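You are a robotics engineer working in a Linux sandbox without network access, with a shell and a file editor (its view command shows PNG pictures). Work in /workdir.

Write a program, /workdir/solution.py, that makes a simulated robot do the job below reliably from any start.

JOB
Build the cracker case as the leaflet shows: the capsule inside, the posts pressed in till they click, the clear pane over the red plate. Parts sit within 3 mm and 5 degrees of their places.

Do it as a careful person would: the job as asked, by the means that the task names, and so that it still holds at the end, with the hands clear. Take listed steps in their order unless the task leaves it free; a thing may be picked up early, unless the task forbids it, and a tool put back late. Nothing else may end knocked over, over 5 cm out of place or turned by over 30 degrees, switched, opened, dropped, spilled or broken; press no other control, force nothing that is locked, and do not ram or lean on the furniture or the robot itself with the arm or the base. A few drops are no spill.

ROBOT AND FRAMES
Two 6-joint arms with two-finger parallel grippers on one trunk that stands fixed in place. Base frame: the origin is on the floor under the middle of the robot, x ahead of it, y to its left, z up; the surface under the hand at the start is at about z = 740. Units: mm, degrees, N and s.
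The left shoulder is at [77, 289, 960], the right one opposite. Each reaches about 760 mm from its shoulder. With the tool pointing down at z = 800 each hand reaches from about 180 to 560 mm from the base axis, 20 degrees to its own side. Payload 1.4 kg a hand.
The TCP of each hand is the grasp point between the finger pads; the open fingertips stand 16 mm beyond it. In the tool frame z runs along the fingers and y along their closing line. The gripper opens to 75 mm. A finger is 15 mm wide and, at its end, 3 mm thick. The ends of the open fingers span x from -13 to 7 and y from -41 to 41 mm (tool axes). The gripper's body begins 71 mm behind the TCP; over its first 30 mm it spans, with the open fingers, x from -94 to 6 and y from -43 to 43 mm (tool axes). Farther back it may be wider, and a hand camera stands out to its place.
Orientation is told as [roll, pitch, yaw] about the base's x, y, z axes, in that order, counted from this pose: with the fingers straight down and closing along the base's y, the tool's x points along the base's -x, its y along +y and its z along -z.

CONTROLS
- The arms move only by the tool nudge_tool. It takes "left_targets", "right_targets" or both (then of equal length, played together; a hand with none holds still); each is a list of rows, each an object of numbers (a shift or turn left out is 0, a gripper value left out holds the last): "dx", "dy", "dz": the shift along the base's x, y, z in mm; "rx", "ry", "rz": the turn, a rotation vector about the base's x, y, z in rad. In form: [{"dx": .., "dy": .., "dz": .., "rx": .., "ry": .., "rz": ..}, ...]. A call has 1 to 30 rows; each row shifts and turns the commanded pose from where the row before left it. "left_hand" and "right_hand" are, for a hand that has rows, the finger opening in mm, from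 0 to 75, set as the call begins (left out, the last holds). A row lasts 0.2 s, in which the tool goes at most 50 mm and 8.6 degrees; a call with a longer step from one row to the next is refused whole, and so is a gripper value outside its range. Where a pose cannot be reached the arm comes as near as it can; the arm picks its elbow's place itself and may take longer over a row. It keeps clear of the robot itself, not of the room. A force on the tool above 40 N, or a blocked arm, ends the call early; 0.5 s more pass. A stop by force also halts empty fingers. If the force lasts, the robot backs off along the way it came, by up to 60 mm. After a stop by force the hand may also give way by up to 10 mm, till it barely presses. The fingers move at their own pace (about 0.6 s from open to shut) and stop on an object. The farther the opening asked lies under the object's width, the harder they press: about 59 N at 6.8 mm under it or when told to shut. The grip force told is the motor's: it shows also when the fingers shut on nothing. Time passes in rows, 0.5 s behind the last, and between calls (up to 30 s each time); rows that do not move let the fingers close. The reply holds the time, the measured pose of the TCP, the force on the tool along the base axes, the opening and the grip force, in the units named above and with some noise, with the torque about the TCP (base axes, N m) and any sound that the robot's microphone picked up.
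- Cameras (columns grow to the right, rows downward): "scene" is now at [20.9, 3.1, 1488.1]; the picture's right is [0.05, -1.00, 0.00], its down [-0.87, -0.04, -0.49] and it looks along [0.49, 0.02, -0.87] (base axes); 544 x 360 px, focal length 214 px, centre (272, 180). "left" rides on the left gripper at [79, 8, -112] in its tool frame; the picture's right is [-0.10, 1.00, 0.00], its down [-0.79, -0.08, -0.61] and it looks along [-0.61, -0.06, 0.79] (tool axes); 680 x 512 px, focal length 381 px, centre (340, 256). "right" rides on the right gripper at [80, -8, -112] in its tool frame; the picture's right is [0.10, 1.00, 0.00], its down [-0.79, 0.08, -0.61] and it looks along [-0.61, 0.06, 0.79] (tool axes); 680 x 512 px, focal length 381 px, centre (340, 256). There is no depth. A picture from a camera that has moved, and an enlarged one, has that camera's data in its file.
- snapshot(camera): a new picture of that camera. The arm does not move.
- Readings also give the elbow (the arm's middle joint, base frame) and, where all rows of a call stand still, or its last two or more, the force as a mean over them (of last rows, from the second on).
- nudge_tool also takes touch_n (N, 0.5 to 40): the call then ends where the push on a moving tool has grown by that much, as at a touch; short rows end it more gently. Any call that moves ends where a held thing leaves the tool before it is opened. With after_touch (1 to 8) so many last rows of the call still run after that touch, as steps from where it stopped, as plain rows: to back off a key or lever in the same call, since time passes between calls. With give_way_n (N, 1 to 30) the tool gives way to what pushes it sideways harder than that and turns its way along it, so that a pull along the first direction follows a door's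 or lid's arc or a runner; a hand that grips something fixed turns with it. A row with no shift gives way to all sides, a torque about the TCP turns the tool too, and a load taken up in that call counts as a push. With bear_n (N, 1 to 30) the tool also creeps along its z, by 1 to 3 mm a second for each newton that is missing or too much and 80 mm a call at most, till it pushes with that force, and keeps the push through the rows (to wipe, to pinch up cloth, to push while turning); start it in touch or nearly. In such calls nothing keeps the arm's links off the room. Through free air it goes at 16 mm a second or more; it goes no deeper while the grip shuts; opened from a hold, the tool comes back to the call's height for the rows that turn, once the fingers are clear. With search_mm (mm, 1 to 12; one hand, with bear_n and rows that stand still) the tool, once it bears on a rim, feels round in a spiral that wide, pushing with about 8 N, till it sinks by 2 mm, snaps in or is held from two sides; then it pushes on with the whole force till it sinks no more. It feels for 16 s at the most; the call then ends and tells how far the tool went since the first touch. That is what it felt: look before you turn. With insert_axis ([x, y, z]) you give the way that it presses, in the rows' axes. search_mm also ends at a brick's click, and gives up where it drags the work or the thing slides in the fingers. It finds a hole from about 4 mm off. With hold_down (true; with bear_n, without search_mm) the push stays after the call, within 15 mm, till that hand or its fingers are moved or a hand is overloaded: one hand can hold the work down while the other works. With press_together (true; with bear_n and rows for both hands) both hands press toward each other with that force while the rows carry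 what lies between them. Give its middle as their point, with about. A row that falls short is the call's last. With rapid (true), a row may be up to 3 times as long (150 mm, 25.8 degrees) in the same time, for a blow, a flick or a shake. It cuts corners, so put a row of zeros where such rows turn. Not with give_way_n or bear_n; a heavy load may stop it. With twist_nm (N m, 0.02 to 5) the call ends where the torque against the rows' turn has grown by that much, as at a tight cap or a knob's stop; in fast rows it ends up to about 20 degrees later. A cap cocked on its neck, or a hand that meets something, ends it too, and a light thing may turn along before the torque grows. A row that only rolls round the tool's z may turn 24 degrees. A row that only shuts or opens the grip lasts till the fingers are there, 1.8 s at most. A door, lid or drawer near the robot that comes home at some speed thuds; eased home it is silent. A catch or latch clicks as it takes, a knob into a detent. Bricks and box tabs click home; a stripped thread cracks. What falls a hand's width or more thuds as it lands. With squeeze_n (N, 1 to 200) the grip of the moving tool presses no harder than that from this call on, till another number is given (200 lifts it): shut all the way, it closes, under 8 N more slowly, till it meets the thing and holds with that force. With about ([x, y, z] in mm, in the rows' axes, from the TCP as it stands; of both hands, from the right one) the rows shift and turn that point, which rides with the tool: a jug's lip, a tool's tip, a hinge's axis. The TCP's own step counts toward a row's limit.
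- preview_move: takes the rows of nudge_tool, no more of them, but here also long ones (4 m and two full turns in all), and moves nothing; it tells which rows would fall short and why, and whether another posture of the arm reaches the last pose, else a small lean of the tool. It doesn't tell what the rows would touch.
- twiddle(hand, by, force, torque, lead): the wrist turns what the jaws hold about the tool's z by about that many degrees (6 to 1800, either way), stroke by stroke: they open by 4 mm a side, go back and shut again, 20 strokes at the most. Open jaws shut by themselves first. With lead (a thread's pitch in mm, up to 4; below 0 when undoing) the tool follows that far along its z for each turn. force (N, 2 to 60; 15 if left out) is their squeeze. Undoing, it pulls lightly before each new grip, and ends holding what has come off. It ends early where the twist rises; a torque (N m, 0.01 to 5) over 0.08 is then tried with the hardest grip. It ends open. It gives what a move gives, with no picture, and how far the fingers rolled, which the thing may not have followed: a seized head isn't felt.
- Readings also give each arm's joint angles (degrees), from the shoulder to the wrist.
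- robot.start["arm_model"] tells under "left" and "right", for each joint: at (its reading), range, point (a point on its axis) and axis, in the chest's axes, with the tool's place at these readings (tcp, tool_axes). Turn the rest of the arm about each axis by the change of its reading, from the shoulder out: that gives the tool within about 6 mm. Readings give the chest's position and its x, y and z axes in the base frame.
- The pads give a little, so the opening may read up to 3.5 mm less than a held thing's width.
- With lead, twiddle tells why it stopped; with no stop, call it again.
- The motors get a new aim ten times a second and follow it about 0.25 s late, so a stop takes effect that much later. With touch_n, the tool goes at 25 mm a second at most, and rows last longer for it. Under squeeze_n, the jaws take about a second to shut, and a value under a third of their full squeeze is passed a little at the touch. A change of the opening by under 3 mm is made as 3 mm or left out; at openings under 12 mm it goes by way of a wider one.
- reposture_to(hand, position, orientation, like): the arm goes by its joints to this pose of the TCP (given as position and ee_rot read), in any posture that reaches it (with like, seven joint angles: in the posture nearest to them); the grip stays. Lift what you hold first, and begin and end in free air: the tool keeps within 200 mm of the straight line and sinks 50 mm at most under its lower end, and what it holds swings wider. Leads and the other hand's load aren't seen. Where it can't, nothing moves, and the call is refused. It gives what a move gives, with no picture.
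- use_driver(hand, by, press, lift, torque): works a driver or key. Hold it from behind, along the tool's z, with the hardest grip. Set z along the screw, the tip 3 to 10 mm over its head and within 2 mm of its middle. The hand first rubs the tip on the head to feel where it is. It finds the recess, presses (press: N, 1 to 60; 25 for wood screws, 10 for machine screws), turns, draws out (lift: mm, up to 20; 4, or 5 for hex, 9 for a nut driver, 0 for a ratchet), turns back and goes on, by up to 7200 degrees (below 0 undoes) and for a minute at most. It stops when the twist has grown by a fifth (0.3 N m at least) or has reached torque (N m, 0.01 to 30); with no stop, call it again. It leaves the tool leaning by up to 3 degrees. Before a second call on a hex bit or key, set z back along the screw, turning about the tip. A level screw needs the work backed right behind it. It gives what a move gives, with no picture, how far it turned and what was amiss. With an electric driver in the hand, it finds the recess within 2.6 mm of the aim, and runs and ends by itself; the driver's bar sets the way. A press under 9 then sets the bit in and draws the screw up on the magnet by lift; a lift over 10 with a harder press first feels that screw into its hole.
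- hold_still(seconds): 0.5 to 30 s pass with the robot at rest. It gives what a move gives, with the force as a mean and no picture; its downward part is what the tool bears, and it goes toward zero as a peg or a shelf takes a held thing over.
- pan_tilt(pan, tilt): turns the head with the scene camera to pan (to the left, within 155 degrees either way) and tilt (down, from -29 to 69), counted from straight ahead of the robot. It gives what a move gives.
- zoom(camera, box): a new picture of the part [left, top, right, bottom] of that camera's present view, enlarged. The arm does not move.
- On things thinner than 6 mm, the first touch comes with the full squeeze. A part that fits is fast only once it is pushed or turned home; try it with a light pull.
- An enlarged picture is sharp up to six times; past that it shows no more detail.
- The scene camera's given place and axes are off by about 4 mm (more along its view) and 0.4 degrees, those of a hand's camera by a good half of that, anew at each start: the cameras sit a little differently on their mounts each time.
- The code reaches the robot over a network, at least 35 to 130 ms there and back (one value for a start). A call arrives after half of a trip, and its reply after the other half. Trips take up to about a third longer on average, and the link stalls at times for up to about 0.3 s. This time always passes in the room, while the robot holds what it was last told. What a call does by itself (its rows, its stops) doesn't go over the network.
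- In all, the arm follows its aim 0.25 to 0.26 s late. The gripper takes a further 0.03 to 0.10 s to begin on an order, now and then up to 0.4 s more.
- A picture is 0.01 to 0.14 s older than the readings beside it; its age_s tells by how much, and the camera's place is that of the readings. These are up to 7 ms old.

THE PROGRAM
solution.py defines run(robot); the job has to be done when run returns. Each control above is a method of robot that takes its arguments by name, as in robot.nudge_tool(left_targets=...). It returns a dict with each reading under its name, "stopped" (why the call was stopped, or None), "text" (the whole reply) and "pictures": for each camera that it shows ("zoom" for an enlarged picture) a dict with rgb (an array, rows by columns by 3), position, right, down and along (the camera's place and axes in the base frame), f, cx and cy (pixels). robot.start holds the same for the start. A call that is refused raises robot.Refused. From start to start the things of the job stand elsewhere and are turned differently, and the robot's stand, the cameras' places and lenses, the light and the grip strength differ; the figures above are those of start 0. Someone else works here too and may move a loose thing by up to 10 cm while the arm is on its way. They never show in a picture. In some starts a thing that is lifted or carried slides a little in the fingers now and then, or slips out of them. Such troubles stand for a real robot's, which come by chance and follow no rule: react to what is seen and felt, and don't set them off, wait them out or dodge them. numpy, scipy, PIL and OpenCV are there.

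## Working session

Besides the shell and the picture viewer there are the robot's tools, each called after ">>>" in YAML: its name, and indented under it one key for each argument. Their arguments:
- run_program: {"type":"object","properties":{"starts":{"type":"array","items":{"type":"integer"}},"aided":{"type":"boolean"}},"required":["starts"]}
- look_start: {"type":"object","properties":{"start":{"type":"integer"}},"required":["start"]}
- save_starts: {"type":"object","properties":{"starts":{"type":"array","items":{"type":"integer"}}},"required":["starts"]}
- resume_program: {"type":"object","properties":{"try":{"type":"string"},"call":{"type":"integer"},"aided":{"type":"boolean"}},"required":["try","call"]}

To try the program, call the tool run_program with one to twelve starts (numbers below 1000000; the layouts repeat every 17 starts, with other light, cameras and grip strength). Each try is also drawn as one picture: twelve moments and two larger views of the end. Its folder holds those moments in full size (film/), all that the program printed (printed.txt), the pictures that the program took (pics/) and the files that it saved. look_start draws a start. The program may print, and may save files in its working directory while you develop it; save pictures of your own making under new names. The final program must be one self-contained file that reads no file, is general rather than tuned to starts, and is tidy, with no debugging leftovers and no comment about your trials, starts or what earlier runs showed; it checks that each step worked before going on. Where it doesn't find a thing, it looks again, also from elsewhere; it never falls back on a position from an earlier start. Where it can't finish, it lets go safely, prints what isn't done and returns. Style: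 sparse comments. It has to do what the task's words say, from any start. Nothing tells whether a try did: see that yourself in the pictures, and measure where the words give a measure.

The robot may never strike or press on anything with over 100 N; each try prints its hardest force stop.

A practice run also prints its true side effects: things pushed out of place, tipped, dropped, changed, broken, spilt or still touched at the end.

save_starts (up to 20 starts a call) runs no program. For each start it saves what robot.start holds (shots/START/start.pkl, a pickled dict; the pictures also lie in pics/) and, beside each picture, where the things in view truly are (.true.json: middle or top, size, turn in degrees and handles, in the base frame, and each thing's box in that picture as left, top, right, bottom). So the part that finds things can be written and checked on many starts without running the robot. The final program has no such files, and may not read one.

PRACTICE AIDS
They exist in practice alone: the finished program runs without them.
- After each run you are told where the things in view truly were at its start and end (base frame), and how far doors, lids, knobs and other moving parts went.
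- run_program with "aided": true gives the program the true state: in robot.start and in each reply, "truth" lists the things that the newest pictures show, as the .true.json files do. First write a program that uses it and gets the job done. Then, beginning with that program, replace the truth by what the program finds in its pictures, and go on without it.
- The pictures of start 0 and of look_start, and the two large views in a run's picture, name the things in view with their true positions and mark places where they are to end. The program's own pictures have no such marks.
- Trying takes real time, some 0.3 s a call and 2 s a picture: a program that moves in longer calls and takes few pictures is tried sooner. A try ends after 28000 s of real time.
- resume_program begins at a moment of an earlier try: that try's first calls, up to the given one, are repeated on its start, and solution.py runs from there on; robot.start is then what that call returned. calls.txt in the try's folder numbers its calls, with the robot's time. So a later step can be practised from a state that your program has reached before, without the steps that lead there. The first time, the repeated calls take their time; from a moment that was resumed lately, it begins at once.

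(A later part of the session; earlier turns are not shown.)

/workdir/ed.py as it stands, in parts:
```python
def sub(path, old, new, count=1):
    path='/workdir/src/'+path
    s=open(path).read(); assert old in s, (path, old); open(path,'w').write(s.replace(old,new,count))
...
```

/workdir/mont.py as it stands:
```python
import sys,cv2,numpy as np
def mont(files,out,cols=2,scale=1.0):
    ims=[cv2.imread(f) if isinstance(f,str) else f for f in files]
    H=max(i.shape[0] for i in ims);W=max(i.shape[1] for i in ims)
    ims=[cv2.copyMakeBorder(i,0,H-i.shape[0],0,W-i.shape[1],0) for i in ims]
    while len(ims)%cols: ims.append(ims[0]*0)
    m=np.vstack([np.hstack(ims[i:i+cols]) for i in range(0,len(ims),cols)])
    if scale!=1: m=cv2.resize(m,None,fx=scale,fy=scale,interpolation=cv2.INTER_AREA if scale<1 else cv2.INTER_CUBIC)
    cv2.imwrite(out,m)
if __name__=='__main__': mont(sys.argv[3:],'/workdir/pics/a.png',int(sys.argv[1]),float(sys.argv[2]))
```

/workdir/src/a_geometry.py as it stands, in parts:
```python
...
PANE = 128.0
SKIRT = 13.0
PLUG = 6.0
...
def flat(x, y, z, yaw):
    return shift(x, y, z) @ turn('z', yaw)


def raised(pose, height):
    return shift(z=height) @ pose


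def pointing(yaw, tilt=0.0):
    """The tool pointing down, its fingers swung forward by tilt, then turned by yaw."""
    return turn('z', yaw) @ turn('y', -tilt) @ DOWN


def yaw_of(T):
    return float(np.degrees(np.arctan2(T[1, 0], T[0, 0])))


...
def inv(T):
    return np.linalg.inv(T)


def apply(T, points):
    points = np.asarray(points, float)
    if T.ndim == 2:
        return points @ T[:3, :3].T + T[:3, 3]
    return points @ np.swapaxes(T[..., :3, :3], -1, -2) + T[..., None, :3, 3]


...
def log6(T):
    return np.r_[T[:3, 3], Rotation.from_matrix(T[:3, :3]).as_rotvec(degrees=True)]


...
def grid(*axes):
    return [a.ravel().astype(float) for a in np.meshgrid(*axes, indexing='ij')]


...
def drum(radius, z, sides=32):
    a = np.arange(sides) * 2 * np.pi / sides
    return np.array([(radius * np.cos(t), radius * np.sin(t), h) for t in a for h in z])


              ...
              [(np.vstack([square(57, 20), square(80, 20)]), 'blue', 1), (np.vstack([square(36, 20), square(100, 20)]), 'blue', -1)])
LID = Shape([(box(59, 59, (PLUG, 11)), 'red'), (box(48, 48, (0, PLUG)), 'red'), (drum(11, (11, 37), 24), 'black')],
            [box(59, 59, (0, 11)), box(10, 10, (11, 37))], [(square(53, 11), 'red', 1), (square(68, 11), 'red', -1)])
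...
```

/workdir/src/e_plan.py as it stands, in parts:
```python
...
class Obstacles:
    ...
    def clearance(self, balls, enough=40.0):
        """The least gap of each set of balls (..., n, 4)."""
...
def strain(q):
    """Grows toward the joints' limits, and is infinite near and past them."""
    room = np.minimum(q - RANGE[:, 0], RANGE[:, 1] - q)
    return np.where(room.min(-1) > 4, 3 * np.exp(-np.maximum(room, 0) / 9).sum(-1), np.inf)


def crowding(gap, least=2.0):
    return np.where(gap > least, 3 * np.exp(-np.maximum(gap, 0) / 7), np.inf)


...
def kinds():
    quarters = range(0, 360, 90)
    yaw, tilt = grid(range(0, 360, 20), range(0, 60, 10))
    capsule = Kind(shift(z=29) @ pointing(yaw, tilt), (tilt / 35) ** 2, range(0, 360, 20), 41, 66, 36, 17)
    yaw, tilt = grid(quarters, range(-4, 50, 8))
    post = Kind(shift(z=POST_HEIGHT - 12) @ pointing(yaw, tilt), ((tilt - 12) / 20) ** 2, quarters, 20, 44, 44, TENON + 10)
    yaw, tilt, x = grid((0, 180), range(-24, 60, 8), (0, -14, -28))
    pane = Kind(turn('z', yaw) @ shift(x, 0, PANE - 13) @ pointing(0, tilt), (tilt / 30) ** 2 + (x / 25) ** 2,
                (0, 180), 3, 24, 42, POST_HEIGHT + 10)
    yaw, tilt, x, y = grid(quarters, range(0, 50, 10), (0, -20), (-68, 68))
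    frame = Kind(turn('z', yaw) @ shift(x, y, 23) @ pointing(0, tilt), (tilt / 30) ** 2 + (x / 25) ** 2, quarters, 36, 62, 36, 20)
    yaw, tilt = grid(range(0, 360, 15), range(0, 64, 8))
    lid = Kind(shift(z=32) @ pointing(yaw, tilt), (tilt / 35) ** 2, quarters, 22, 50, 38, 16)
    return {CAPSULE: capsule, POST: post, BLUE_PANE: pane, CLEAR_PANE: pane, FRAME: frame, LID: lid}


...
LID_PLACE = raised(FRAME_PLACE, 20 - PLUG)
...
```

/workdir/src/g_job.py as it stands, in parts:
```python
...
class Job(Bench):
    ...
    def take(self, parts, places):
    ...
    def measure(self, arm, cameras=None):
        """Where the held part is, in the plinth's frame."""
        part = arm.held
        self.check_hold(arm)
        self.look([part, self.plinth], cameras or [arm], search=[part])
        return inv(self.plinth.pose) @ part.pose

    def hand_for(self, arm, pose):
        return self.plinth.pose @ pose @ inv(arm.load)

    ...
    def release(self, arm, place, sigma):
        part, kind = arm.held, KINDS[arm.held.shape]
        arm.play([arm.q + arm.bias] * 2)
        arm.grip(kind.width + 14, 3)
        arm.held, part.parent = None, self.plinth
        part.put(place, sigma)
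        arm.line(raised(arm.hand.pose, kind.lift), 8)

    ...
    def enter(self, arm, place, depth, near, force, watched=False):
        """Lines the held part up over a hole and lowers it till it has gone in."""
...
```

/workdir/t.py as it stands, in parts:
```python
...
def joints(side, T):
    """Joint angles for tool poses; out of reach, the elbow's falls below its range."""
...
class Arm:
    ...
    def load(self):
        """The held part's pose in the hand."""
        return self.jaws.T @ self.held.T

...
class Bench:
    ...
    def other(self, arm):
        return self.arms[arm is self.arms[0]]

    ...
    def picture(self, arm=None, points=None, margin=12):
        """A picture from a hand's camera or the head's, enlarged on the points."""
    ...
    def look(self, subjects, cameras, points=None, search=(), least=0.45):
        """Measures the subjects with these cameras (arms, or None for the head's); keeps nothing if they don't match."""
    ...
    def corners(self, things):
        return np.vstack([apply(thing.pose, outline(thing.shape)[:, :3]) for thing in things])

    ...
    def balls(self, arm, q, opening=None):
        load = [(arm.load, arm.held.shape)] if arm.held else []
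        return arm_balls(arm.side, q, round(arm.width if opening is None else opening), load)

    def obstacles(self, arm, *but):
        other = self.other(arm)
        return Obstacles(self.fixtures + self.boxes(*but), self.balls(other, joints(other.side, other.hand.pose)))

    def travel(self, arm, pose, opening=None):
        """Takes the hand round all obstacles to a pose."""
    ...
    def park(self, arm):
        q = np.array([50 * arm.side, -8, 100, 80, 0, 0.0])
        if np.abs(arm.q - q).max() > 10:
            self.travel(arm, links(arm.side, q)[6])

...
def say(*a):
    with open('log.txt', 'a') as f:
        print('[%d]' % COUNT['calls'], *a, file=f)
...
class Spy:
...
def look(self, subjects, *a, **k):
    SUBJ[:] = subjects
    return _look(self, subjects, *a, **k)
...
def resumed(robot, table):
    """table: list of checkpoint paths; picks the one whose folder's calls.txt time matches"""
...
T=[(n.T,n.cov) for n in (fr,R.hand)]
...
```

```bash
cd /workdir; cat src/g_job.py src/z_dev.py ex.py mk.sh; ls runs/018_start11 runs/018_start11/fits
```

```text
# ---------------------------------------------------------------- the job

SEATED = (0.4, 0.4, 0.2, 0.3, 0.3, 1.0)


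class Job(Bench):

    def hover(self, arm, thing, grasp, lift, opening):
        """Brings the open hand over a grasp on a thing, and measures it from there."""
        self.park(self.other(arm))
        doubt = np.sqrt(np.trace(arm.calibration.predict(joints(arm.side, thing.pose @ grasp))[1][:3, :3]))
        self.travel(arm, raised(thing.pose @ grasp, lift + min(doubt, 20)), opening)
        for _ in range(2):
            self.look([thing], [arm], search=thing.chain()[-1:])
            over = raised(thing.pose @ grasp, lift - 6)
            if np.linalg.norm((over - arm.hand.pose)[:2, 3]) < 4:
                break
            arm.line(over)

    def close_on(self, arm, thing, grasp, width):
        pose = thing.pose @ grasp @ inv(arm.jaws.T)
        arm.line(pose)
        arm.settle(pose, 2.5)
        say('at grasp', log6(inv(thing.pose @ grasp) @ arm.hand.pose))
        arm.grip(0)
        say('width', arm.width)
        if not width - 4 < arm.width < width + 2.5:
            raise Moved('the fingers did not close on ' + thing.name)

    def take(self, parts, places):
        part, arm, grasp, place = self.choose(parts, places)
        kind = KINDS[part.shape]
        say('take', part.name, arm.name, 'tilt %.0f' % (180 - lean_of(grasp)), grasp[:3, 3], 'place', log6(place))
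        self.hover(arm, part, grasp, kind.lift, kind.opening)
        self.close_on(arm, part, grasp, kind.width)
        off = log6(inv(arm.jaws.pose) @ part.pose @ grasp)
        part.parent = arm.jaws
        part.put(exp6(off * (1, 0, 1, 0, 1, 0)) @ inv(grasp), (0, 0, 0, 0, 0, 1.5 * (part is self.lid)))
        part.loosen((1, 0.15, 1, 0.25, 1, 0.15), inv(part.T))
        arm.held = part
        arm.line(raised(arm.hand.pose, kind.lift), 8)
        self.check_hold(arm)
        return arm, place

    def check_hold(self, arm):
        if arm.width < KINDS[arm.held.shape].width * 0.5 - 0.5:
            raise Failed(arm.held.name + ' has slipped out')

    def measure(self, arm, cameras=None):
        """Where the held part is, in the plinth's frame."""
        part = arm.held
        self.check_hold(arm)
        self.look([part, self.plinth], cameras or [arm], search=[part])
        return inv(self.plinth.pose) @ part.pose

    def hand_for(self, arm, pose):
        return self.plinth.pose @ pose @ inv(arm.load)

    def line_up(self, arm, pose, point, near, cameras=None, tries=4):
        """Moves the held part to a pose over the plinth, till a point of it is seen that near."""
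        for k in range(tries):
            arm.approach(self.hand_for(arm, pose))
            off = inv(pose) @ self.measure(arm, cameras)
            miss = apply(off, point) - point
            say('line_up', miss, log6(off)[3:], 'inhand', log6(inv(arm.held.T))[:3], 'jaws', log6(arm.jaws.T)[1::2])
            if np.linalg.norm(miss[:2]) < near * (1 + 0.15 * k) and abs(miss[2]) < 3.5 and apart(off, np.eye(4))[1] < 1.5:
                return

    def lower(self, arm, pose, force, step=4.0):
        """Lowers the held part straight to a pose's height, and bears on it with a force."""
        part = arm.held
        drop = part.at[2] - (self.plinth.pose @ pose)[2, 3]
        path, point = arm.path_to(raised(arm.hand.pose, -drop), step), part.at - (0, 0, drop)
        path = path + arm.lead(path[-1] - arm.q)
        bearing = arm.push(path[-1], point, (0, 0, -force))
        arm.play(np.vstack([path, path[-1] + np.linspace(0, 1, int(force / 4) + 2)[1:, None] * bearing]))
        return path[-1], point

    def release(self, arm, place, sigma):
        part, kind = arm.held, KINDS[arm.held.shape]
        arm.play([arm.q + arm.bias] * 2)
        arm.grip(kind.width + 14, 3)
        arm.held, part.parent = None, self.plinth
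        part.put(place, sigma)
        arm.line(raised(arm.hand.pose, kind.lift), 8)

    def set_capsule(self):
        arm, place = self.take([self.capsule], [CAPSULE_PLACE])
        self.enter(arm, place, 7, 1.0, 2)
        self.release(arm, place, (0.8, 0.8, 0.3, 0.3, 0.3, 0.1))
        self.look([self.capsule, self.plinth], [arm])
        say('capsule', log6(inv(place) @ self.capsule.T))

    def enter(self, arm, place, depth, near, force, watched=False):
        """Lines the held part up over a hole and lowers it till it has gone in."""
        part, point = arm.held, (0, 0, arm.held.shape.corners[:, 2].min())
        self.travel(arm, self.hand_for(arm, raised(place, depth + 20)))
        cameras = [arm]
        if watched:
            sight = flat(*part.at - (0, 0, 20), yaw_of(arm.hand.pose))
            cameras = self.watch(arm, sight, [arm.hand.pose])
        self.plinth.loosen(PUSHED)
        self.measure(arm, cameras)
        self.cameras = cameras
        for aside in ((0, 0), (0, 0), (1.5, 0), (-1.5, 0), (0, 1.5), (0, -1.5)):
            self.line_up(arm, shift(*aside, depth + 6) @ place, point, near, cameras)
            seat = self.lower(arm, place, force)
            height = (inv(self.plinth.pose) @ part.pose)[2, 3] - place[2, 3]
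            say('entered', height, arm.force)
            if height < depth - 3.5:
                return seat
            arm.line(raised(arm.hand.pose, 8), free=False)
        raise Failed(part.name + ' does not go in')

    def left_over(self, parts, places):
        """The parts that aren't on the plinth yet, and the places that are still empty."""
        done = [part.T[:3, 3] for part in parts if part.parent is self.plinth]
        return ([part for part in parts if part.parent is not self.plinth],
                [place for place in places if all(np.linalg.norm(place[:3, 3] - at) > 40 for at in done)])

    def set_post(self):
        arm, place = self.take(*self.left_over(self.posts, POST_PLACES))
        post = arm.held
        seat, point = self.enter(arm, place, TENON, 1.2, 4)
        for force in (17, 23, 29, 34):
            arm.play(seat + np.linspace(force - 6, force, 2)[:, None] * arm.push(seat, point, (0, 0, -1)))
            say('press', force, arm.force, (inv(place) @ inv(self.plinth.pose) @ post.pose)[:3, 3])
            if 'snap' in arm.reply['text']:
                break
        self.release(arm, place, SEATED)
        self.look([post, self.plinth], [arm])
        say('post', log6(inv(place) @ post.T))
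        return place

    def set_pane(self, shape, places):
        self.insert_pane(*self.take(*self.left_over([pane for pane in self.panes if pane.shape is shape], places)))

    def insert_pane(self, arm, place):
        """One lower corner goes between the posts and is rubbed along its post into the slot; then the other end is swung into its own."""
        pane = arm.held
        if pane.T[0, 0] < 0:
            pane.T = pane.T @ turn('z', 180)
            pane.cov = block_diag(*[np.diag([-1, -1, 1])] * 2) @ pane.cov @ block_diag(*[np.diag([-1, -1, 1])] * 2)
            place = place @ turn('z', 180)
        near, far = np.array([PANE / 2, 0, 0]), np.array([-PANE / 2, 0, 0])

        def slanted(x, depth, slant, yaw=0.0):
            return place @ flat(x, 0, POST_HEIGHT - depth, yaw) @ turn('y', slant) @ shift(-PANE / 2)

        def angles(pose):
            return arm.reading_for(self.hand_for(arm, pose))

        def ends():
            pose = inv(place) @ self.measure(arm, cameras)
            say('ends', apply(pose, [near, far]).ravel() - (0, 0, 130, 0, 0, 130), log6(pose)[3:], arm.force)
            return apply(pose, [near, far])

        self.travel(arm, self.hand_for(arm, slanted(54, -22, 7)))
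        cameras = self.watch(arm, self.plinth.pose @ raised(place, POST_HEIGHT + 10), [arm.hand.pose, self.hand_for(arm, place)])
        self.plinth.loosen(PUSHED)
        pane.loosen(SLID, inv(pane.T))
        ends()
        for width in (1.3, 1.8, 2.3):
            self.line_up(arm, slanted(54, 7, 7), near, 2.5, cameras)
            along, across = (self.plinth.pose @ place)[:3, :2].T
            corner, goal = apply(pane.pose, near), angles(slanted(66, 7, 7))
            press = arm.lead(goal - arm.q) + arm.push(goal, corner, 0.5 * along)
            wave = np.interp(np.arange(1, 17), (0, 3, 9, 14, 16), (0, 1, -1, 0.7, 0))
            arm.play(np.vstack([np.linspace(arm.told, goal + press, 4)[1:],
                                goal + press + wave[:, None] * arm.push(goal, corner, width * across)]))
            if ends()[0, 0] > 61.6:
                break
            arm.line(self.hand_for(arm, slanted(54, 7, 7)), free=False)
        else:
            raise Failed(pane.name + ' does not find its slot')
        for depth, width in ((19, 0), (19, 0.35), (21, 0.5), (23, 0.6), (25, 0.7)):
            goal = angles(slanted(65, depth, 4))
            goal += arm.lead(goal - arm.q) + arm.push(goal, corner, 0.5 * along)
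            wave = np.interp(np.arange(1, 14 if width else 2), (0, 3, 9, 13), (0, 1, -1, 0))
            arm.play(np.vstack([np.linspace(arm.told, goal, 3 if width else 6)[1:],
                                goal + wave[:, None] * arm.push(goal, corner, (0, 0, 0), (0, 0, width))]))
            if ends()[1, 2] < POST_HEIGHT - 3.5:
                break
        else:
            raise Failed(pane.name + ' does not find its second slot')
        arm.line(self.hand_for(arm, raised(place, POST_HEIGHT - 30)), 4, free=False)
        ends()
        arm.line(self.hand_for(arm, raised(place, 10)), 8, free=False)
        self.lower(arm, place, 2)
        ends()
        self.release(arm, place, (0.6, 0.3, 0.5, 0.2, 0.2, 0.2))
        self.look([pane, self.plinth], cameras)
        say('pane', log6(inv(place) @ pane.T))

    def set_frame(self):
        arm, place = self.take([self.frame], [FRAME_PLACE])
        self.enter(arm, place, SKIRT, 1.0, 2, True)
        say('frame down', log6(inv(place) @ self.measure(arm, self.cameras)))
        self.release(arm, self.frame.parent and inv(self.plinth.pose) @ self.frame.pose, (1, 1, 1, 0.5, 0.5, 0.5))
        self.look([self.frame, self.plinth], self.cameras)
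        say('frame', log6(inv(place) @ self.frame.T))

    def set_lid(self):
        arm, place = self.take([self.lid], [LID_PLACE])
        self.enter(arm, place, PLUG, 1.0, 2, True)
        say('lid down', log6(inv(place) @ self.measure(arm, self.cameras)))
        self.release(arm, inv(self.plinth.pose) @ self.lid.pose, (1, 1, 1, 0.5, 0.5, 0.5))
        self.look([self.lid, self.plinth], self.cameras)
        say('lid', log6(inv(place) @ self.lid.T))

    def slide(self, arm, base, goal, drag):
        """Drags a thing that the hand grips over the table to a pose."""
        hold, point = inv(base.pose) @ arm.hand.pose, base.at.copy()
        way = (goal - base.pose)[:3, 3]
        distance, angle = apart(base.pose, goal)
        poses = between(base.pose, goal, int(max(distance / 40, angle / 15)) + 1)
        lead = arm.push(arm.q, point, drag * way / max(distance, 30)) + arm.lead(arm.reading_for(goal @ hold) - arm.q)
        for k, pose in enumerate([*poses, goal, goal]):
            path = arm.path_to(pose @ hold, 6)
            arm.play(path + lead)
            base.T = arm.hand.pose @ inv(hold)
            say('slide', log6(inv(pose) @ base.pose), arm.force, lead)
            lead = lead + 0.6 * np.clip(path[-1] - arm.q, -3, 3)
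            distance, angle = apart(base.pose, goal)
            if distance < 5 and angle < 3:
                break
        arm.play([arm.q + 0.3 * lead] * 2)
        base.put(flat(*(arm.hand.pose @ inv(hold))[:2, 3], goal[2, 3], yaw_of(arm.hand.pose @ inv(hold))), FOUND)

    def plan_rack(self):
        return rack_place(self.rack, self.panes, self.boxes(*self.group(self.rack), *self.group(self.plinth), *self.posts), self.edge)

    def place_plinth(self):
        rack = self.plan_rack()
        blue, clear = ([rack @ pane.T for pane in self.panes if pane.shape is shape] for shape in (BLUE_PANE, CLEAR_PANE))
        jobs = [(KINDS[POST], [post.pose for post in self.posts], POST_PLACES), (KINDS[BLUE_PANE], blue, PANE_PLACES[1:]),
                (KINDS[CLEAR_PANE], clear, PANE_PLACES[:1]), (KINDS[FRAME], [self.frame.pose], [FRAME_PLACE]),
                (KINDS[LID], [self.lid.pose], [LID_PLACE])]
        goal = work_place(self.plinth, jobs, self.boxes(*self.group(self.plinth)) + boxes_of(self.rack, rack), self.edge)
        say('plinth', self.plinth.at, yaw_of(self.plinth.pose), '->', goal[:3, 3], yaw_of(goal))
        if apart(goal, self.plinth.pose) < (1, 1):
            return
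        grasps, tilts = ring_grasps()
        obstacles, options = Obstacles(self.fixtures + self.boxes(*self.group(self.plinth))), []
        for arm in self.arms:
            q = joints(arm.side, np.array([raised(self.plinth.pose @ grasps, 40), self.plinth.pose @ grasps, goal @ grasps]))
            cost = tilts + (strain(q) + crowding(obstacles.clearance(arm_balls(arm.side, q, 70)))).sum(0)
            options.append((cost.min(), arm, grasps[cost.argmin()]))
        cost, arm, grasp = min(options, key=lambda option: option[0])
        say('ring', arm.name, cost, 180 - lean_of(grasp))
        self.hover(arm, self.plinth, grasp, 44, 70)
        arm.line(raised(self.plinth.pose @ grasp, -3), free=False)
        self.close_on(arm, self.plinth, grasp, 50)
        self.slide(arm, self.plinth, goal, 4.5)
        arm.grip(70, 3)
        arm.line(raised(arm.hand.pose, 48), 8)
        self.look([self.plinth], [arm], search=[self.plinth])
        say('plinth off goal', log6(inv(goal) @ self.plinth.pose))


# ================================================================ DEV ONLY
import pickle, time, os
np.set_printoptions(precision=1, suppress=True, linewidth=220)
LOG = []; T0 = time.time()
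COUNT = dict(calls=0, fits=0)
def dev_overlay(match, view):
    im = np.clip(view.rgb[:, :, ::-1] * 1.2, 0, 255).astype(np.uint8)
    for e, f in zip(match.groups, match.found):
        if e.view is view:
            for u, ok, kn in zip(view.project(apply(e.body.pose, e.points)), f, e.known):
                c = ((0, 255, 0) if kn else (255, 255, 0)) if ok > .5 else ((0, 0, 255) if kn else (255, 0, 255))
                cv2.circle(im, tuple(np.round(u * 16).astype(int).tolist()), 16, c, -1, cv2.LINE_AA, 4)
    return im
def say(*a):
    with open('log.txt', 'a') as f:
        print('[%d]' % COUNT['calls'], *a, file=f)
_fit = fit
def fit(views, bodies, scene, nodes, rough=(), reach=7):
    before = [n.T.copy() for n in nodes]; t = time.time()
    m = _fit(views, bodies, scene, nodes, rough, reach)
    k = COUNT['fits'] = COUNT['fits'] + 1
    os.makedirs('fits', exist_ok=True)
    for i, v in enumerate(views):
        cv2.imwrite('fits/%03d_%d.jpg' % (k, i), dev_overlay(m, v), [1, 88])
    s = ''
    for n, T in zip(nodes, before):
        d, a = apart(T, n.T)
        if n.shape is not None and 'hand' not in n.name and 'jaws' not in n.name and m.tally(n)[1] > 8 and (n in SUBJ or m.weakest(n) < .35): s += ' %s:%.2f/%.2f' % (n.name[-9:].split()[-1][:4], m.share(n), m.weakest(n))
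        if (d > 1 or a > .7) and (n in SUBJ or 'hand' in n.name or d > 4): s += ' <%s %.1fmm %.1fd>' % (n.name[-9:], d, a)
    say('fit', k, '%.1fs' % (time.time() - t), s)
    return m
_learn = Arm.learn
def learn(self):
    LOG.append(('learn', self.name, self.q, log6(inv(self.read) @ self.hand.T), self.hand.cov, self.held and self.held.name)); _learn(self)
Arm.learn = learn
class Spy:
    def __init__(s, robot): s.__dict__['r'] = robot
    def __getattr__(s, k):
        f = getattr(s.r, k)
        if k in ('start', 'Refused'): return f
        def call(**kw):
            COUNT['calls'] += 1
            r = f(**kw)
            extra = [l for l in r['text'].split('\n') if l and not l.startswith(('left', 'right', 'time', 'chest', 'head'))] if k not in ('zoom', 'snapshot') else []
            if r.get('stopped') or extra: say('  *', k, r.get('stopped'), extra)
            return r
        return call
_play = Arm.play
def play(self, qs, opening=None, **o):
    q0, t0 = self.q, self.told
    ok = _play(self, qs, opening, **o)
    LOG.append(('play', self.name, q0, t0, self.told, self.q, np.r_[self.force, self.reply[self.name + '_ft_torque']], self.held and self.held.name, o, ok, COUNT['calls']))
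    return ok
Arm.play = play
SHAPES = dict(PLINTH=PLINTH, POST=POST, BLUE_PANE=BLUE_PANE, CLEAR_PANE=CLEAR_PANE, CAPSULE=CAPSULE, FRAME=FRAME, LID=LID, POST_HOLDER=POST_HOLDER, PANE_HOLDER=PANE_HOLDER)
def checkpoint(job, name):
    class P(pickle.Pickler):
        def persistent_id(s, o):
            if isinstance(o, Spy): return 'robot'
            if isinstance(o, type) and o.__name__ in ('Job', 'Bench', 'Arm', 'Node', 'Calibration', 'Lag'): return 'class:' + o.__name__
            if isinstance(o, Shape): return next((k for k, v in SHAPES.items() if v is o), 'none')
    with open('ck_%d_%s.pkl' % (COUNT['calls'], name), 'wb') as f: P(f, 2).dump((job, COUNT))
    pickle.dump(LOG, open('log.pkl', 'wb'))
    say('== checkpoint', name, 'sim %.0f' % max(a.reply['time_s'] for a in job.arms), 'real %.0f' % (time.time() - T0))
def restore(robot, path):
    class U(pickle.Unpickler):
        def persistent_load(s, k):
            return robot if k == 'robot' else globals()[k[6:]] if k.startswith('class:') else SHAPES.get(k)
    job, c = U(open(path, 'rb')).load(); COUNT.update(c)
    for t in job.things: t.shape = t.shape or {'the clear pane': CLEAR_PANE}[t.name]
    for a in job.arms: a.hand.shape = hand_shape(round(a.width / 2) * 2, a.side)
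    return job

SUBJ = []
_look = Bench.look
def look(self, subjects, *a, **k):
    SUBJ[:] = subjects
    return _look(self, subjects, *a, **k)
Bench.look = look
def resumed(robot, table):
    """table: list of checkpoint paths; picks the one whose folder's calls.txt time matches"""
    t = robot.start['time_s']
    for p in table:
        n = int(p.split('ck_')[1].split('_')[0])
        line = [l.split() for l in open('/workdir/runs/' + p.split('/')[0] + '/calls.txt') if l.split()[0] == str(n)][0]
        if len(table) == 1 or abs(float(line[1]) - t) < 2 + t * .01:
            j = restore(robot, '/workdir/runs/' + p)
            for a in j.arms:
                for k, v in dict(bias=np.zeros(6), jaws=Node(np.eye(4), (0, 1.3, 0, 0.35, 0, 0.35), a.hand, name='jaws')).items(): a.__dict__.setdefault(k, v)
            return j
    raise RuntimeError('no checkpoint for %s' % t)

def run(robot):
    robot=Spy(robot)
    j=resumed(robot,['017_start11/ck_268_pane.pkl']); L,R=j.arms
    j.set_frame()
    checkpoint(j,'frame')
    j.set_lid()
    for a in j.arms: j.park(a)
    j.picture(None,j.corners([j.frame,j.plinth]))
#!/bin/sh
cd /workdir; cat src/[a-h]_*.py src/z_dev.py ${1:-ex.py} > solution.py; python3 -m py_compile solution.py && (python3 -m pyflakes solution.py 2>/dev/null | head)
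runs/018_start11:
calls.txt
ck_292_frame.pkl
film
film.png
fits
log.pkl
log.txt
pics
printed.txt
solution.py

runs/018_start11/fits:
079_0.jpg
080_0.jpg
080_1.jpg
081_0.jpg
081_1.jpg
082_0.jpg
082_1.jpg
083_0.jpg
083_1.jpg
084_0.jpg
084_1.jpg
085_0.jpg
085_1.jpg
086_0.jpg
086_1.jpg
087_0.jpg
087_1.jpg
088_0.jpg
088_1.jpg
089_0.jpg
090_0.jpg
091_0.jpg
092_0.jpg
```

```bash
cd /workdir; python3 mont.py 2 1 runs/018_start11/fits/089_0.jpg runs/018_start11/fits/091_0.jpg runs/018_start11/fits/088_0.jpg runs/018_start11/fits/088_1.jpg; cat truth.py off.py; ls runs/018_start11/pics | tail; python3 - <<'E'
import json
d=json.load(open('/workdir/shots/11/pics/000_scene.true.json'))
for t in (d if isinstance(d,list) else d.get('things',d)): print(t)
E
```

```text
import json,glob,numpy as np
def raw(n):
    out={}
    for f in glob.glob(f'/workdir/shots/{n%17}/pics/*.true.json'):
        for o in json.load(open(f))['things']:
            if 'white' not in o['name']: out.setdefault(o['name'],{})[tuple(o['centre'])]=(o['centre'],o.get('yaw'),o['size'])
    return {k:sorted(v.values()) for k,v in out.items()}
KNOWN={}
def layout(n):
    """x, y, yaw of each base thing"""
    L=raw(n); o={}
    for k,s in (('case plinth','plinth'),('top frame','frame'),('case lid','lid'),('drying capsule','capsule')):
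        if k in L: c,y,_=L[k][0]; o[s]=[c[0],c[1],y]
    if 'plinth' in o:
        a=np.radians(o['plinth'][2]); o['plinth'][0]-=np.sin(a); o['plinth'][1]+=np.cos(a)
    if 'post holder' in L: c,y,_=L['post holder'][0]; o['post holder']=[c[0],c[1],y]
    elif len(L.get('slotted post',[]))==4: p=L['slotted post']; o['post holder']=[*np.mean([c[0] for c in p],0)[:2],p[0][1]]
    if 'clear pane' in L:
        c,y,_=L['clear pane'][0]; a=np.radians(y); o['pane holder']=[c[0]-22.5*np.sin(a),c[1]+22.5*np.cos(a),y]
    return o
import json,glob
from mont import mont
def pic(path):
    d=json.load(open(path[:-4]+'.json')); d['rgb']=cv2.imread(path)[:,:,::-1]; return d
334_right.json
334_right.png
338_left.json
338_left.png
339_right.json
339_right.png
343_left.json
343_left.png
345_left.json
345_left.png
{'name': 'case plinth', 'centre': [351.0, 48.0, 755.0], 'size': [180.0, 182.0, 31.0], 'yaw': -166.0, 'tilt': 0, 'foot_top_z': [740.0, 771.0], 'box': [253, 190, 312, 246]}
{'name': 'blue pane', 'centre': [543.0, -225.0, 814.0], 'size': [128.0, 3.0, 128.0], 'yaw': -104.0, 'tilt': 0, 'foot_top_z': [750.0, 878.0], 'box': [348, 154, 399, 177]}
{'name': 'blue pane', 'centre': [411.0, -193.0, 814.0], 'size': [128.0, 3.0, 128.0], 'yaw': -104.0, 'tilt': 0, 'foot_top_z': [750.0, 878.0], 'box': [337, 187, 391, 221]}
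{'name': 'blue pane', 'centre': [499.0, -214.0, 814.0], 'size': [128.0, 3.0, 128.0], 'yaw': -104.0, 'tilt': 0, 'foot_top_z': [750.0, 878.0], 'box': [344, 164, 396, 199]}
{'name': 'clear pane', 'centre': [455.0, -204.0, 814.0], 'size': [128.0, 3.0, 128.0], 'yaw': -104.0, 'tilt': 0, 'foot_top_z': [750.0, 878.0], 'box': [341, 175, 393, 201]}
{'name': 'drying capsule', 'centre': [550.0, -36.0, 756.0], 'size': [41.0, 41.0, 32.0], 'yaw': -137.0, 'tilt': 0, 'foot_top_z': [740.0, 772.0], 'box': [307, 164, 319, 178]}
{'name': 'top frame', 'centre': [388.0, 282.0, 750.0], 'size': [172.0, 172.0, 20.0], 'yaw': -93.0, 'tilt': 0, 'foot_top_z': [740.0, 760.0], 'box': [181, 168, 247, 224]}
{'name': 'case lid', 'centre': [581.0, 298.0, 758.0], 'size': [118.0, 118.0, 37.0], 'yaw': -74.0, 'tilt': 0, 'foot_top_z': [740.0, 777.0], 'box': [212, 140, 224, 165]}
{'name': 'slotted post', 'centre': [299.0, -116.0, 820.0], 'size': [20.0, 20.0, 144.0], 'yaw': -89.0, 'tilt': 0, 'foot_top_z': [748.0, 892.0], 'box': [327, 221, 344, 244]}
{'name': 'slotted post', 'centre': [300.0, -168.0, 820.0], 'size': [20.0, 20.0, 144.0], 'yaw': -89.0, 'tilt': 0, 'foot_top_z': [748.0, 892.0], 'box': [344, 224, 365, 247]}
{'name': 'slotted post', 'centre': [301.0, -220.0, 820.0], 'size': [20.0, 20.0, 144.0], 'yaw': -89.0, 'tilt': 0, 'foot_top_z': [748.0, 892.0], 'box': [361, 227, 386, 250]}
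{'name': 'slotted post', 'centre': [302.0, -272.0, 820.0], 'size': [20.0, 20.0, 144.0], 'yaw': -89.0, 'tilt': 0, 'foot_top_z': [748.0, 892.0], 'box': [379, 231, 407, 253]}
{'name': 'white cracker box left lid wing', 'centre': [285.0, -517.0, 741.0], 'handles': [[271.0, -506.0, 741.0]], 'moves': 'turns', 'axis': [0.0, 1.0, 0.0], 'pivot': [303.0, -520.0, 741.0], 'now': 0.0, 'shut_open': [90.0, 0.0], 'box': [441, 263, 491, 284]}
{'name': 'white cracker box lid flap', 'centre': [395.0, -424.0, 741.0], 'handles': [[395.0, -412.0, 741.0]], 'moves': 'turns', 'axis': [1.0, 0.0, 0.0], 'pivot': [395.0, -444.0, 741.0], 'now': 0.0, 'shut_open': [90.0, 0.0], 'box': [418, 209, 438, 261]}
{'name': 'white cracker box lid', 'centre': [395.0, -520.0, 741.0], 'moves': 'turns', 'axis': [1.0, 0.0, 0.0], 'pivot': [395.0, -597.0, 741.0], 'now': 0.0, 'shut_open': [90.0, 0.0], 'box': [429, 208, 493, 273]}
{'name': 'white cracker box left back ear', 'centre': [275.0, -621.0, 741.0], 'handles': [[284.0, -601.0, 741.0]], 'moves': 'turns', 'axis': [1.0, 0.0, 0.0], 'pivot': [274.0, -648.0, 741.0], 'now': 0.0, 'shut_open': [90.0, 0.0], 'box': [492, 275, 518, 295]}
```

View /workdir/pics/a.png

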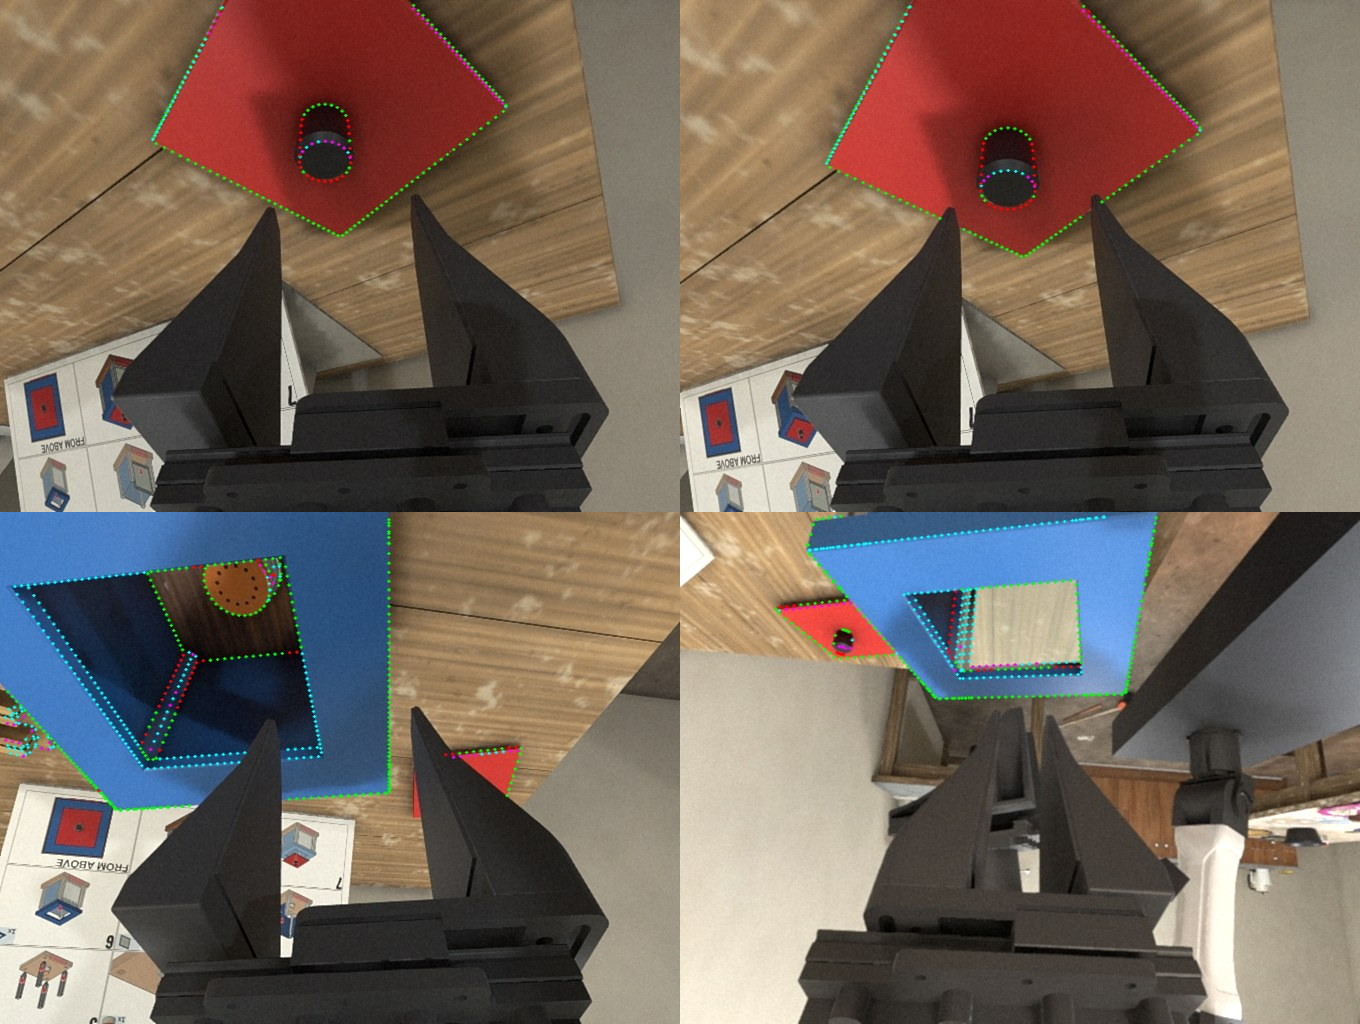

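```bash
cd /workdir; python3 - <<'E'
import cv2,numpy as np
ims=[]
for f,c in (('343_left',(325,140)),('345_left',(327,168)),('339_right',(165,128))):
    im=cv2.imread('runs/018_start11/pics/%s.png'%f)
    r=50 if 'left' in f else 25
    cr=im[c[1]-r:c[1]+r,c[0]-r:c[0]+r]
    cr=(255*(cr/255.)**0.55).astype(np.uint8)
    ims.append(cv2.resize(cr,(500,500),interpolation=cv2.INTER_CUBIC))
cv2.imwrite('pics/a.png',np.hstack(ims))
E
ls runs/*/pics | grep -c zoom; ls start0/pics pics | head -50
```

```text
104
pics:
a.png
b.png
m0.png
m1.png

start0/pics:
000_left.json
000_left.png
000_right.json
000_right.png
000_scene.json
000_scene.png
```

View /workdir/pics/a.png

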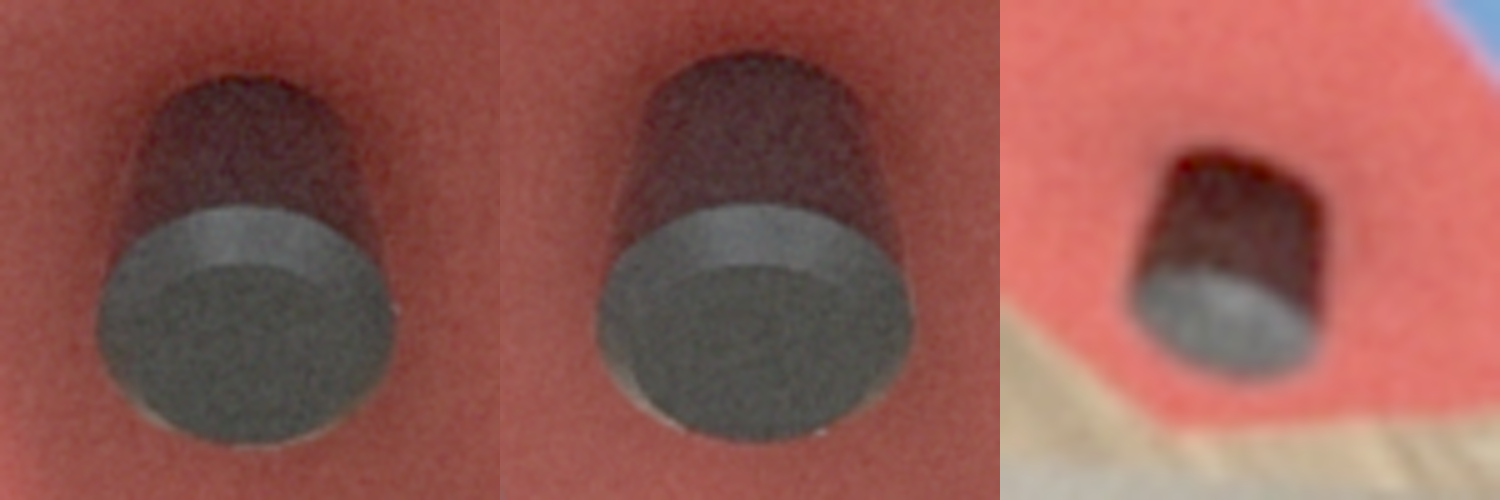

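```bash
cd /workdir; cat ed.py; python3 - <<'E'
from ed import *
sub('a_geometry.py',"(drum(11, (11, 37), 24), 'black')]","\n             (np.vstack([drum(11, [11], 24), drum(13, [33], 24), drum(10, [37], 24)]), 'black')]")
sub('a_geometry.py',"SKIRT = 13.0","SKIRT = 11.5")
sub('e_plan.py',"quarters, 22, 50, 38, 16)","quarters, 26, 54, 38, 16)")
E
cat > ex.py <<'E'

def run(robot):
    robot=Spy(robot)
    j=resumed(robot,['018_start11/ck_292_frame.pkl']); L,R=j.arms
    arm, place = j.take([j.lid], [LID_PLACE])
    j.travel(arm, j.hand_for(arm, raised(place, 60)))
    sight = flat(*j.lid.at, yaw_of(arm.hand.pose))
    j.measure(arm)
    o=j.other(arm)
    yaw, tilt, distance = grid(range(0, 360, 15), (50,60,70,80), (230, 280, 340))
    tools = pointing(yaw, tilt)
    s = apply(tools, [(-0.31, 0, 0.95)])[:, 0]
    tools[:, :3, 3] = j.lid.at - s * distance[:, None] - apply(tools, [o.camera.T[:3, 3]])[:, 0]
    q = joints(o.side, tools)
    room = j.obstacles(o).clearance(j.balls(o, q), 70.0)
    cost = strain(q) + crowding(room - 15) - tilt/5
    say(cost.min(), tilt[cost.argmin()])
    j.travel(o, tools[cost.argmin()])
    j.measure(arm,[arm,o])
    j.picture(o, j.corners([j.lid]))
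    j.enter(arm, place, PLUG, 1.0, 2, True)
    say('lid down', log6(inv(place) @ j.measure(arm, j.cameras)))
    j.release(arm, inv(j.plinth.pose) @ j.lid.pose, (1, 1, 1, 0.5, 0.5, 0.5))
    j.look([j.lid, j.plinth], j.cameras)
    say('lid', log6(inv(place) @ j.lid.T))
    for a in j.arms: j.park(a)
    j.picture(None,j.corners([j.frame,j.plinth]))
E
./mk.sh; tail -3 runs/018_start11/calls.txt; grep -n "^ *29[0-9] " runs/018_start11/calls.txt | cut -c1-100
```

```text
def sub(path, old, new, count=1):
    path='/workdir/src/'+path
    s=open(path).read(); assert old in s, (path, old); open(path,'w').write(s.replace(old,new,count))
def cut(path, start, end, new):
    path='/workdir/src/'+path
    s=open(path).read(); i=s.index(start); j=s.index(end,i+1) if end else len(s); open(path,'w').write(s[:i]+new+s[j:])
299 456.7 s nudge_tool
300 457.6 s nudge_tool
301 459.2 s nudge_tool
290:290 441.1 s nudge_tool
291:291 441.1 s snapshot
292:292 441.2 s snapshot
293:293 448.1 s nudge_tool
294:294 451.7 s nudge_tool
295:295 451.8 s snapshot
296:296 453.4 s nudge_tool
297:297 453.4 s snapshot
298:298 454.7 s nudge_tool
299:299 456.7 s nudge_tool
```

>>> resume_program:
  try: "018_start11"
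  call: 292

```text
start 11: the program ran to its end; ended at 504 s after 40 calls; force stops 0; side effects: none; picture: runs/019_start11/film.png
truly, at the start (base frame, mm): case plinth middle [351.0, 48.0, 755.0], turned -166.0 degrees; blue pane middle [543.0, -225.0, 814.0], turned -104.0 degrees; blue pane middle [411.0, -193.0, 814.0], turned -104.0 degrees; blue pane middle [499.0, -214.0, 814.0], turned -104.0 degrees; clear pane middle [455.0, -204.0, 814.0], turned -104.0 degrees; drying capsule middle [550.0, -36.0, 756.0], turned -137.0 degrees; top frame middle [388.0, 282.0, 750.0], turned -93.0 degrees; case lid middle [581.0, 298.0, 758.0], turned -74.0 degrees; slotted post middle [299.0, -116.0, 820.0], turned -89.0 degrees; slotted post middle [300.0, -168.0, 820.0], turned -89.0 degrees; slotted post middle [301.0, -220.0, 820.0], turned -89.0 degrees; slotted post middle [302.0, -272.0, 820.0], turned -89.0 degrees; white cracker box left lid wing middle [285.0, -517.0, 741.0], turned to 0.0 degrees (shut 90.0, open 0.0); white cracker box lid flap middle [395.0, -424.0, 741.0], turned to 0.0 degrees (shut 90.0, open 0.0); white cracker box lid middle [395.0, -520.0, 741.0], turned to 0.0 degrees (shut 90.0, open 0.0); white cracker box left back ear middle [275.0, -621.0, 741.0], turned to 0.0 degrees (shut 90.0, open 0.0)
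truly, at the end (base frame, mm): case plinth middle [351.0, 48.0, 755.0], turned -166.0 degrees; blue pane middle [283.0, 31.0, 828.0], turned -76.0 degrees; top frame middle [352.0, 47.0, 893.0], turned -76.0 degrees; case lid middle [351.0, 48.0, 914.0], turned -76.0 degrees; slotted post middle [266.0, 98.0, 822.0], turned -76.0 degrees; slotted post middle [300.0, -38.0, 822.0], turned 14.0 degrees; white cracker box left lid wing middle [285.0, -517.0, 741.0], turned to 0.0 degrees (shut 90.0, open 0.0); white cracker box left back ear middle [275.0, -621.0, 741.0], turned to 0.0 degrees (shut 90.0, open 0.0); white cracker box lid flap middle [395.0, -424.0, 741.0], turned to 0.0 degrees (shut 90.0, open 0.0); white cracker box lid middle [395.0, -520.0, 741.0], turned to 0.0 degrees (shut 90.0, open 0.0); white cracker box back wall middle [395.0, -621.0, 741.0], turned to -0.0 degrees (shut 90.0, open 0.0); white cracker box left side middle [274.0, -727.0, 741.0], turned to 0.0 degrees (shut 90.0, open 0.0); post holder middle [300.0, -193.0, 751.0], turned -89.0 degrees; white cracker box right lid wing middle [505.0, -517.0, 741.0], turned to 0.0 degrees (shut 90.0, open 0.0); white cracker box middle [395.0, -727.0, 741.0], turned 0.0 degrees; white cracker box right back ear middle [515.0, -621.0, 741.0], turned to 0.0 degrees (shut 90.0, open 0.0)
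truly, parts that move: white cracker box left lid wing turns from 90 (shut) to 0 (open) degrees: 0 at the start, 0 to 0 on the way, 0 at the end; white cracker box lid flap turns from 90 (shut) to 0 (open) degrees: 0 at the start, 0 to 0 on the way, 0 at the end; white cracker box lid turns from 90 (shut) to 0 (open) degrees: 0 at the start, 0 to 0 on the way, 0 at the end; white cracker box left back ear turns from 90 (shut) to 0 (open) degrees: 0 at the start, 0 to 0 on the way, 0 at the end; white cracker box back wall turns from 90 (shut) to 0 (open) degrees: -0 at the start, -0 to -0 on the way, -0 at the end; white cracker box left side turns from 90 (shut) to 0 (open) degrees: 0 at the start, 0 to 0 on the way, 0 at the end; white cracker box right lid wing turns from 90 (shut) to 0 (open) degrees: 0 at the start, 0 to 0 on the way, 0 at the end; white cracker box right back ear turns from 90 (shut) to 0 (open) degrees: 0 at the start, 0 to 0 on the way, 0 at the end
```

```bash
cd /workdir; cat runs/019_start11/log.txt; ls runs/019_start11/pics runs/019_start11/fits | grep -v json | tr '\n' ' '
```

```text
[292] choose [0.9] (0,) 0
[292] take the lid left tilt 16 [ 0.  0. 32.] place [  0.    0.  132.5   0.    0.  180. ]
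[295] fit 89 0.2s  lid:0.87/0.81 <the lid 4.1mm 0.8d> <left hand 4.3mm 1.0d>
[297] fit 90 0.1s  lid:0.88/0.81 <the lid 1.5mm 0.1d> <left hand 1.4mm 0.2d>
[300] at grasp [-3.6 -1.1 -3.9  0.3 -0.8 -0.1]
[301] width 24.5
[304] fit 91 0.4s  plin:0.97/0.50 lid:0.80/0.74 <left hand 1.0mm 0.3d>
[304] -15.131206908914667 80.0
[307] fit 92 0.5s  plin:0.92/0.50 lid:0.75/0.71 <ight hand 3.8mm 0.4d>
[307] fit 93 0.5s  plin:0.92/0.50 lid:0.74/0.71 <ight hand 3.8mm 0.4d>
[309] watch 2.2774185773677833 60.0 50.0 280.0 37.819652790208366
[312] fit 94 0.7s  plin:0.90/0.50 lid:0.86/0.79 <ight hand 2.0mm 0.7d>
[315] fit 95 0.7s  plin:0.89/0.50 lid:0.84/0.79 <left hand 1.8mm 0.2d>
[315] line_up [-3.8 -2.   0.5] [-0.2  0.4 -0.1] inhand [ 2.  -2.  36.8] jaws [1.7 0.1 0. ]
[318] fit 96 0.7s  plin:0.89/0.50 lid:0.86/0.80
[318] line_up [-0.1 -1.3  0.2] [-0.3  0.  -0.3] inhand [ 2.  -2.  36.8] jaws [1.7 0.1 0. ]
[321] fit 97 0.7s  plin:0.89/0.50 lid:0.85/0.79
[321] line_up [-0.5  0.2 -0.3] [-0.  -0.   0.2] inhand [ 2.  -2.  36.8] jaws [1.7 0.1 0. ]
[322] entered -0.3691729853946981 [ 0.5 -1.5  3.4]
[324] fit 98 0.7s  plin:0.92/0.50 lid:0.87/0.82
[324] lid down [-0.1  0.7  0.2  0.  -0.   0.3]
[329] fit 99 0.6s  plin:0.89/0.50 lid:0.86/0.84
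[329] lid [ 0.   0.7  0.2 -0.1 -0.1  0.2]
runs/019_start11/fits: 089_0.jpg 090_0.jpg 091_0.jpg 092_0.jpg 092_1.jpg 093_0.jpg 093_1.jpg 094_0.jpg 094_1.jpg 095_0.jpg 095_1.jpg 096_0.jpg 096_1.jpg 097_0.jpg 097_1.jpg 098_0.jpg 098_1.jpg 099_0.jpg 099_1.jpg  runs/019_start11/pics: 341_right.png 344_left.png 346_left.png 354_left.png 356_left.png 357_right.png 358_zoom.png 361_left.png 362_right.png 364_left.png 365_right.png 367_left.png 368_right.png 370_left.png 371_right.png 373_left.png 374_right.png 379_left.png 380_right.png 383_zoom.png 
```

View /workdir/runs/019_start11/film.png

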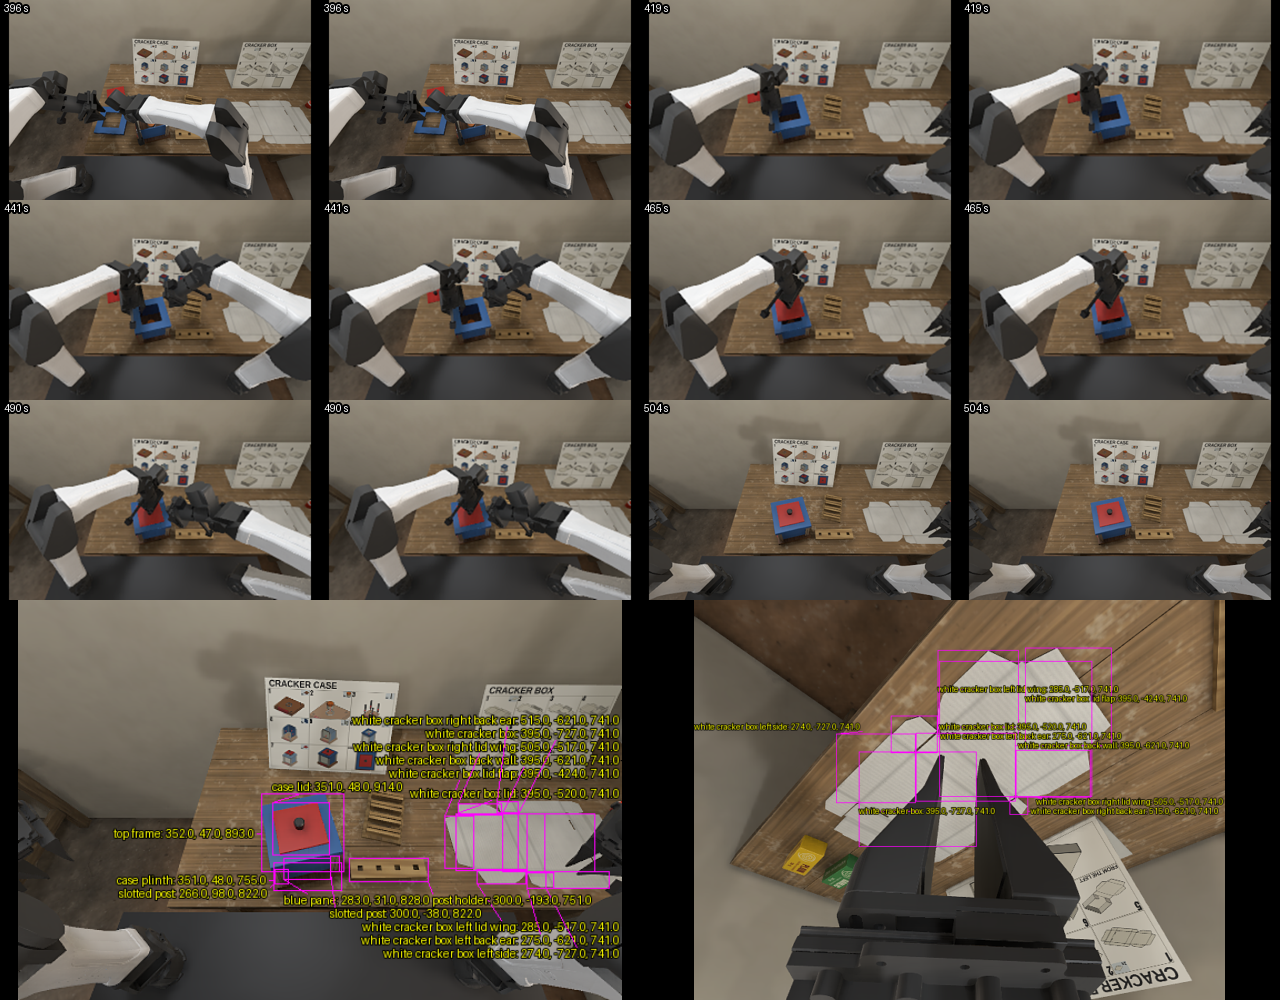

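```bash
cd /workdir; python3 mont.py 2 1 runs/019_start11/pics/358_zoom.png runs/019_start11/fits/092_1.jpg runs/019_start11/fits/097_0.jpg runs/019_start11/fits/097_1.jpg
```

```text
(no output)
```

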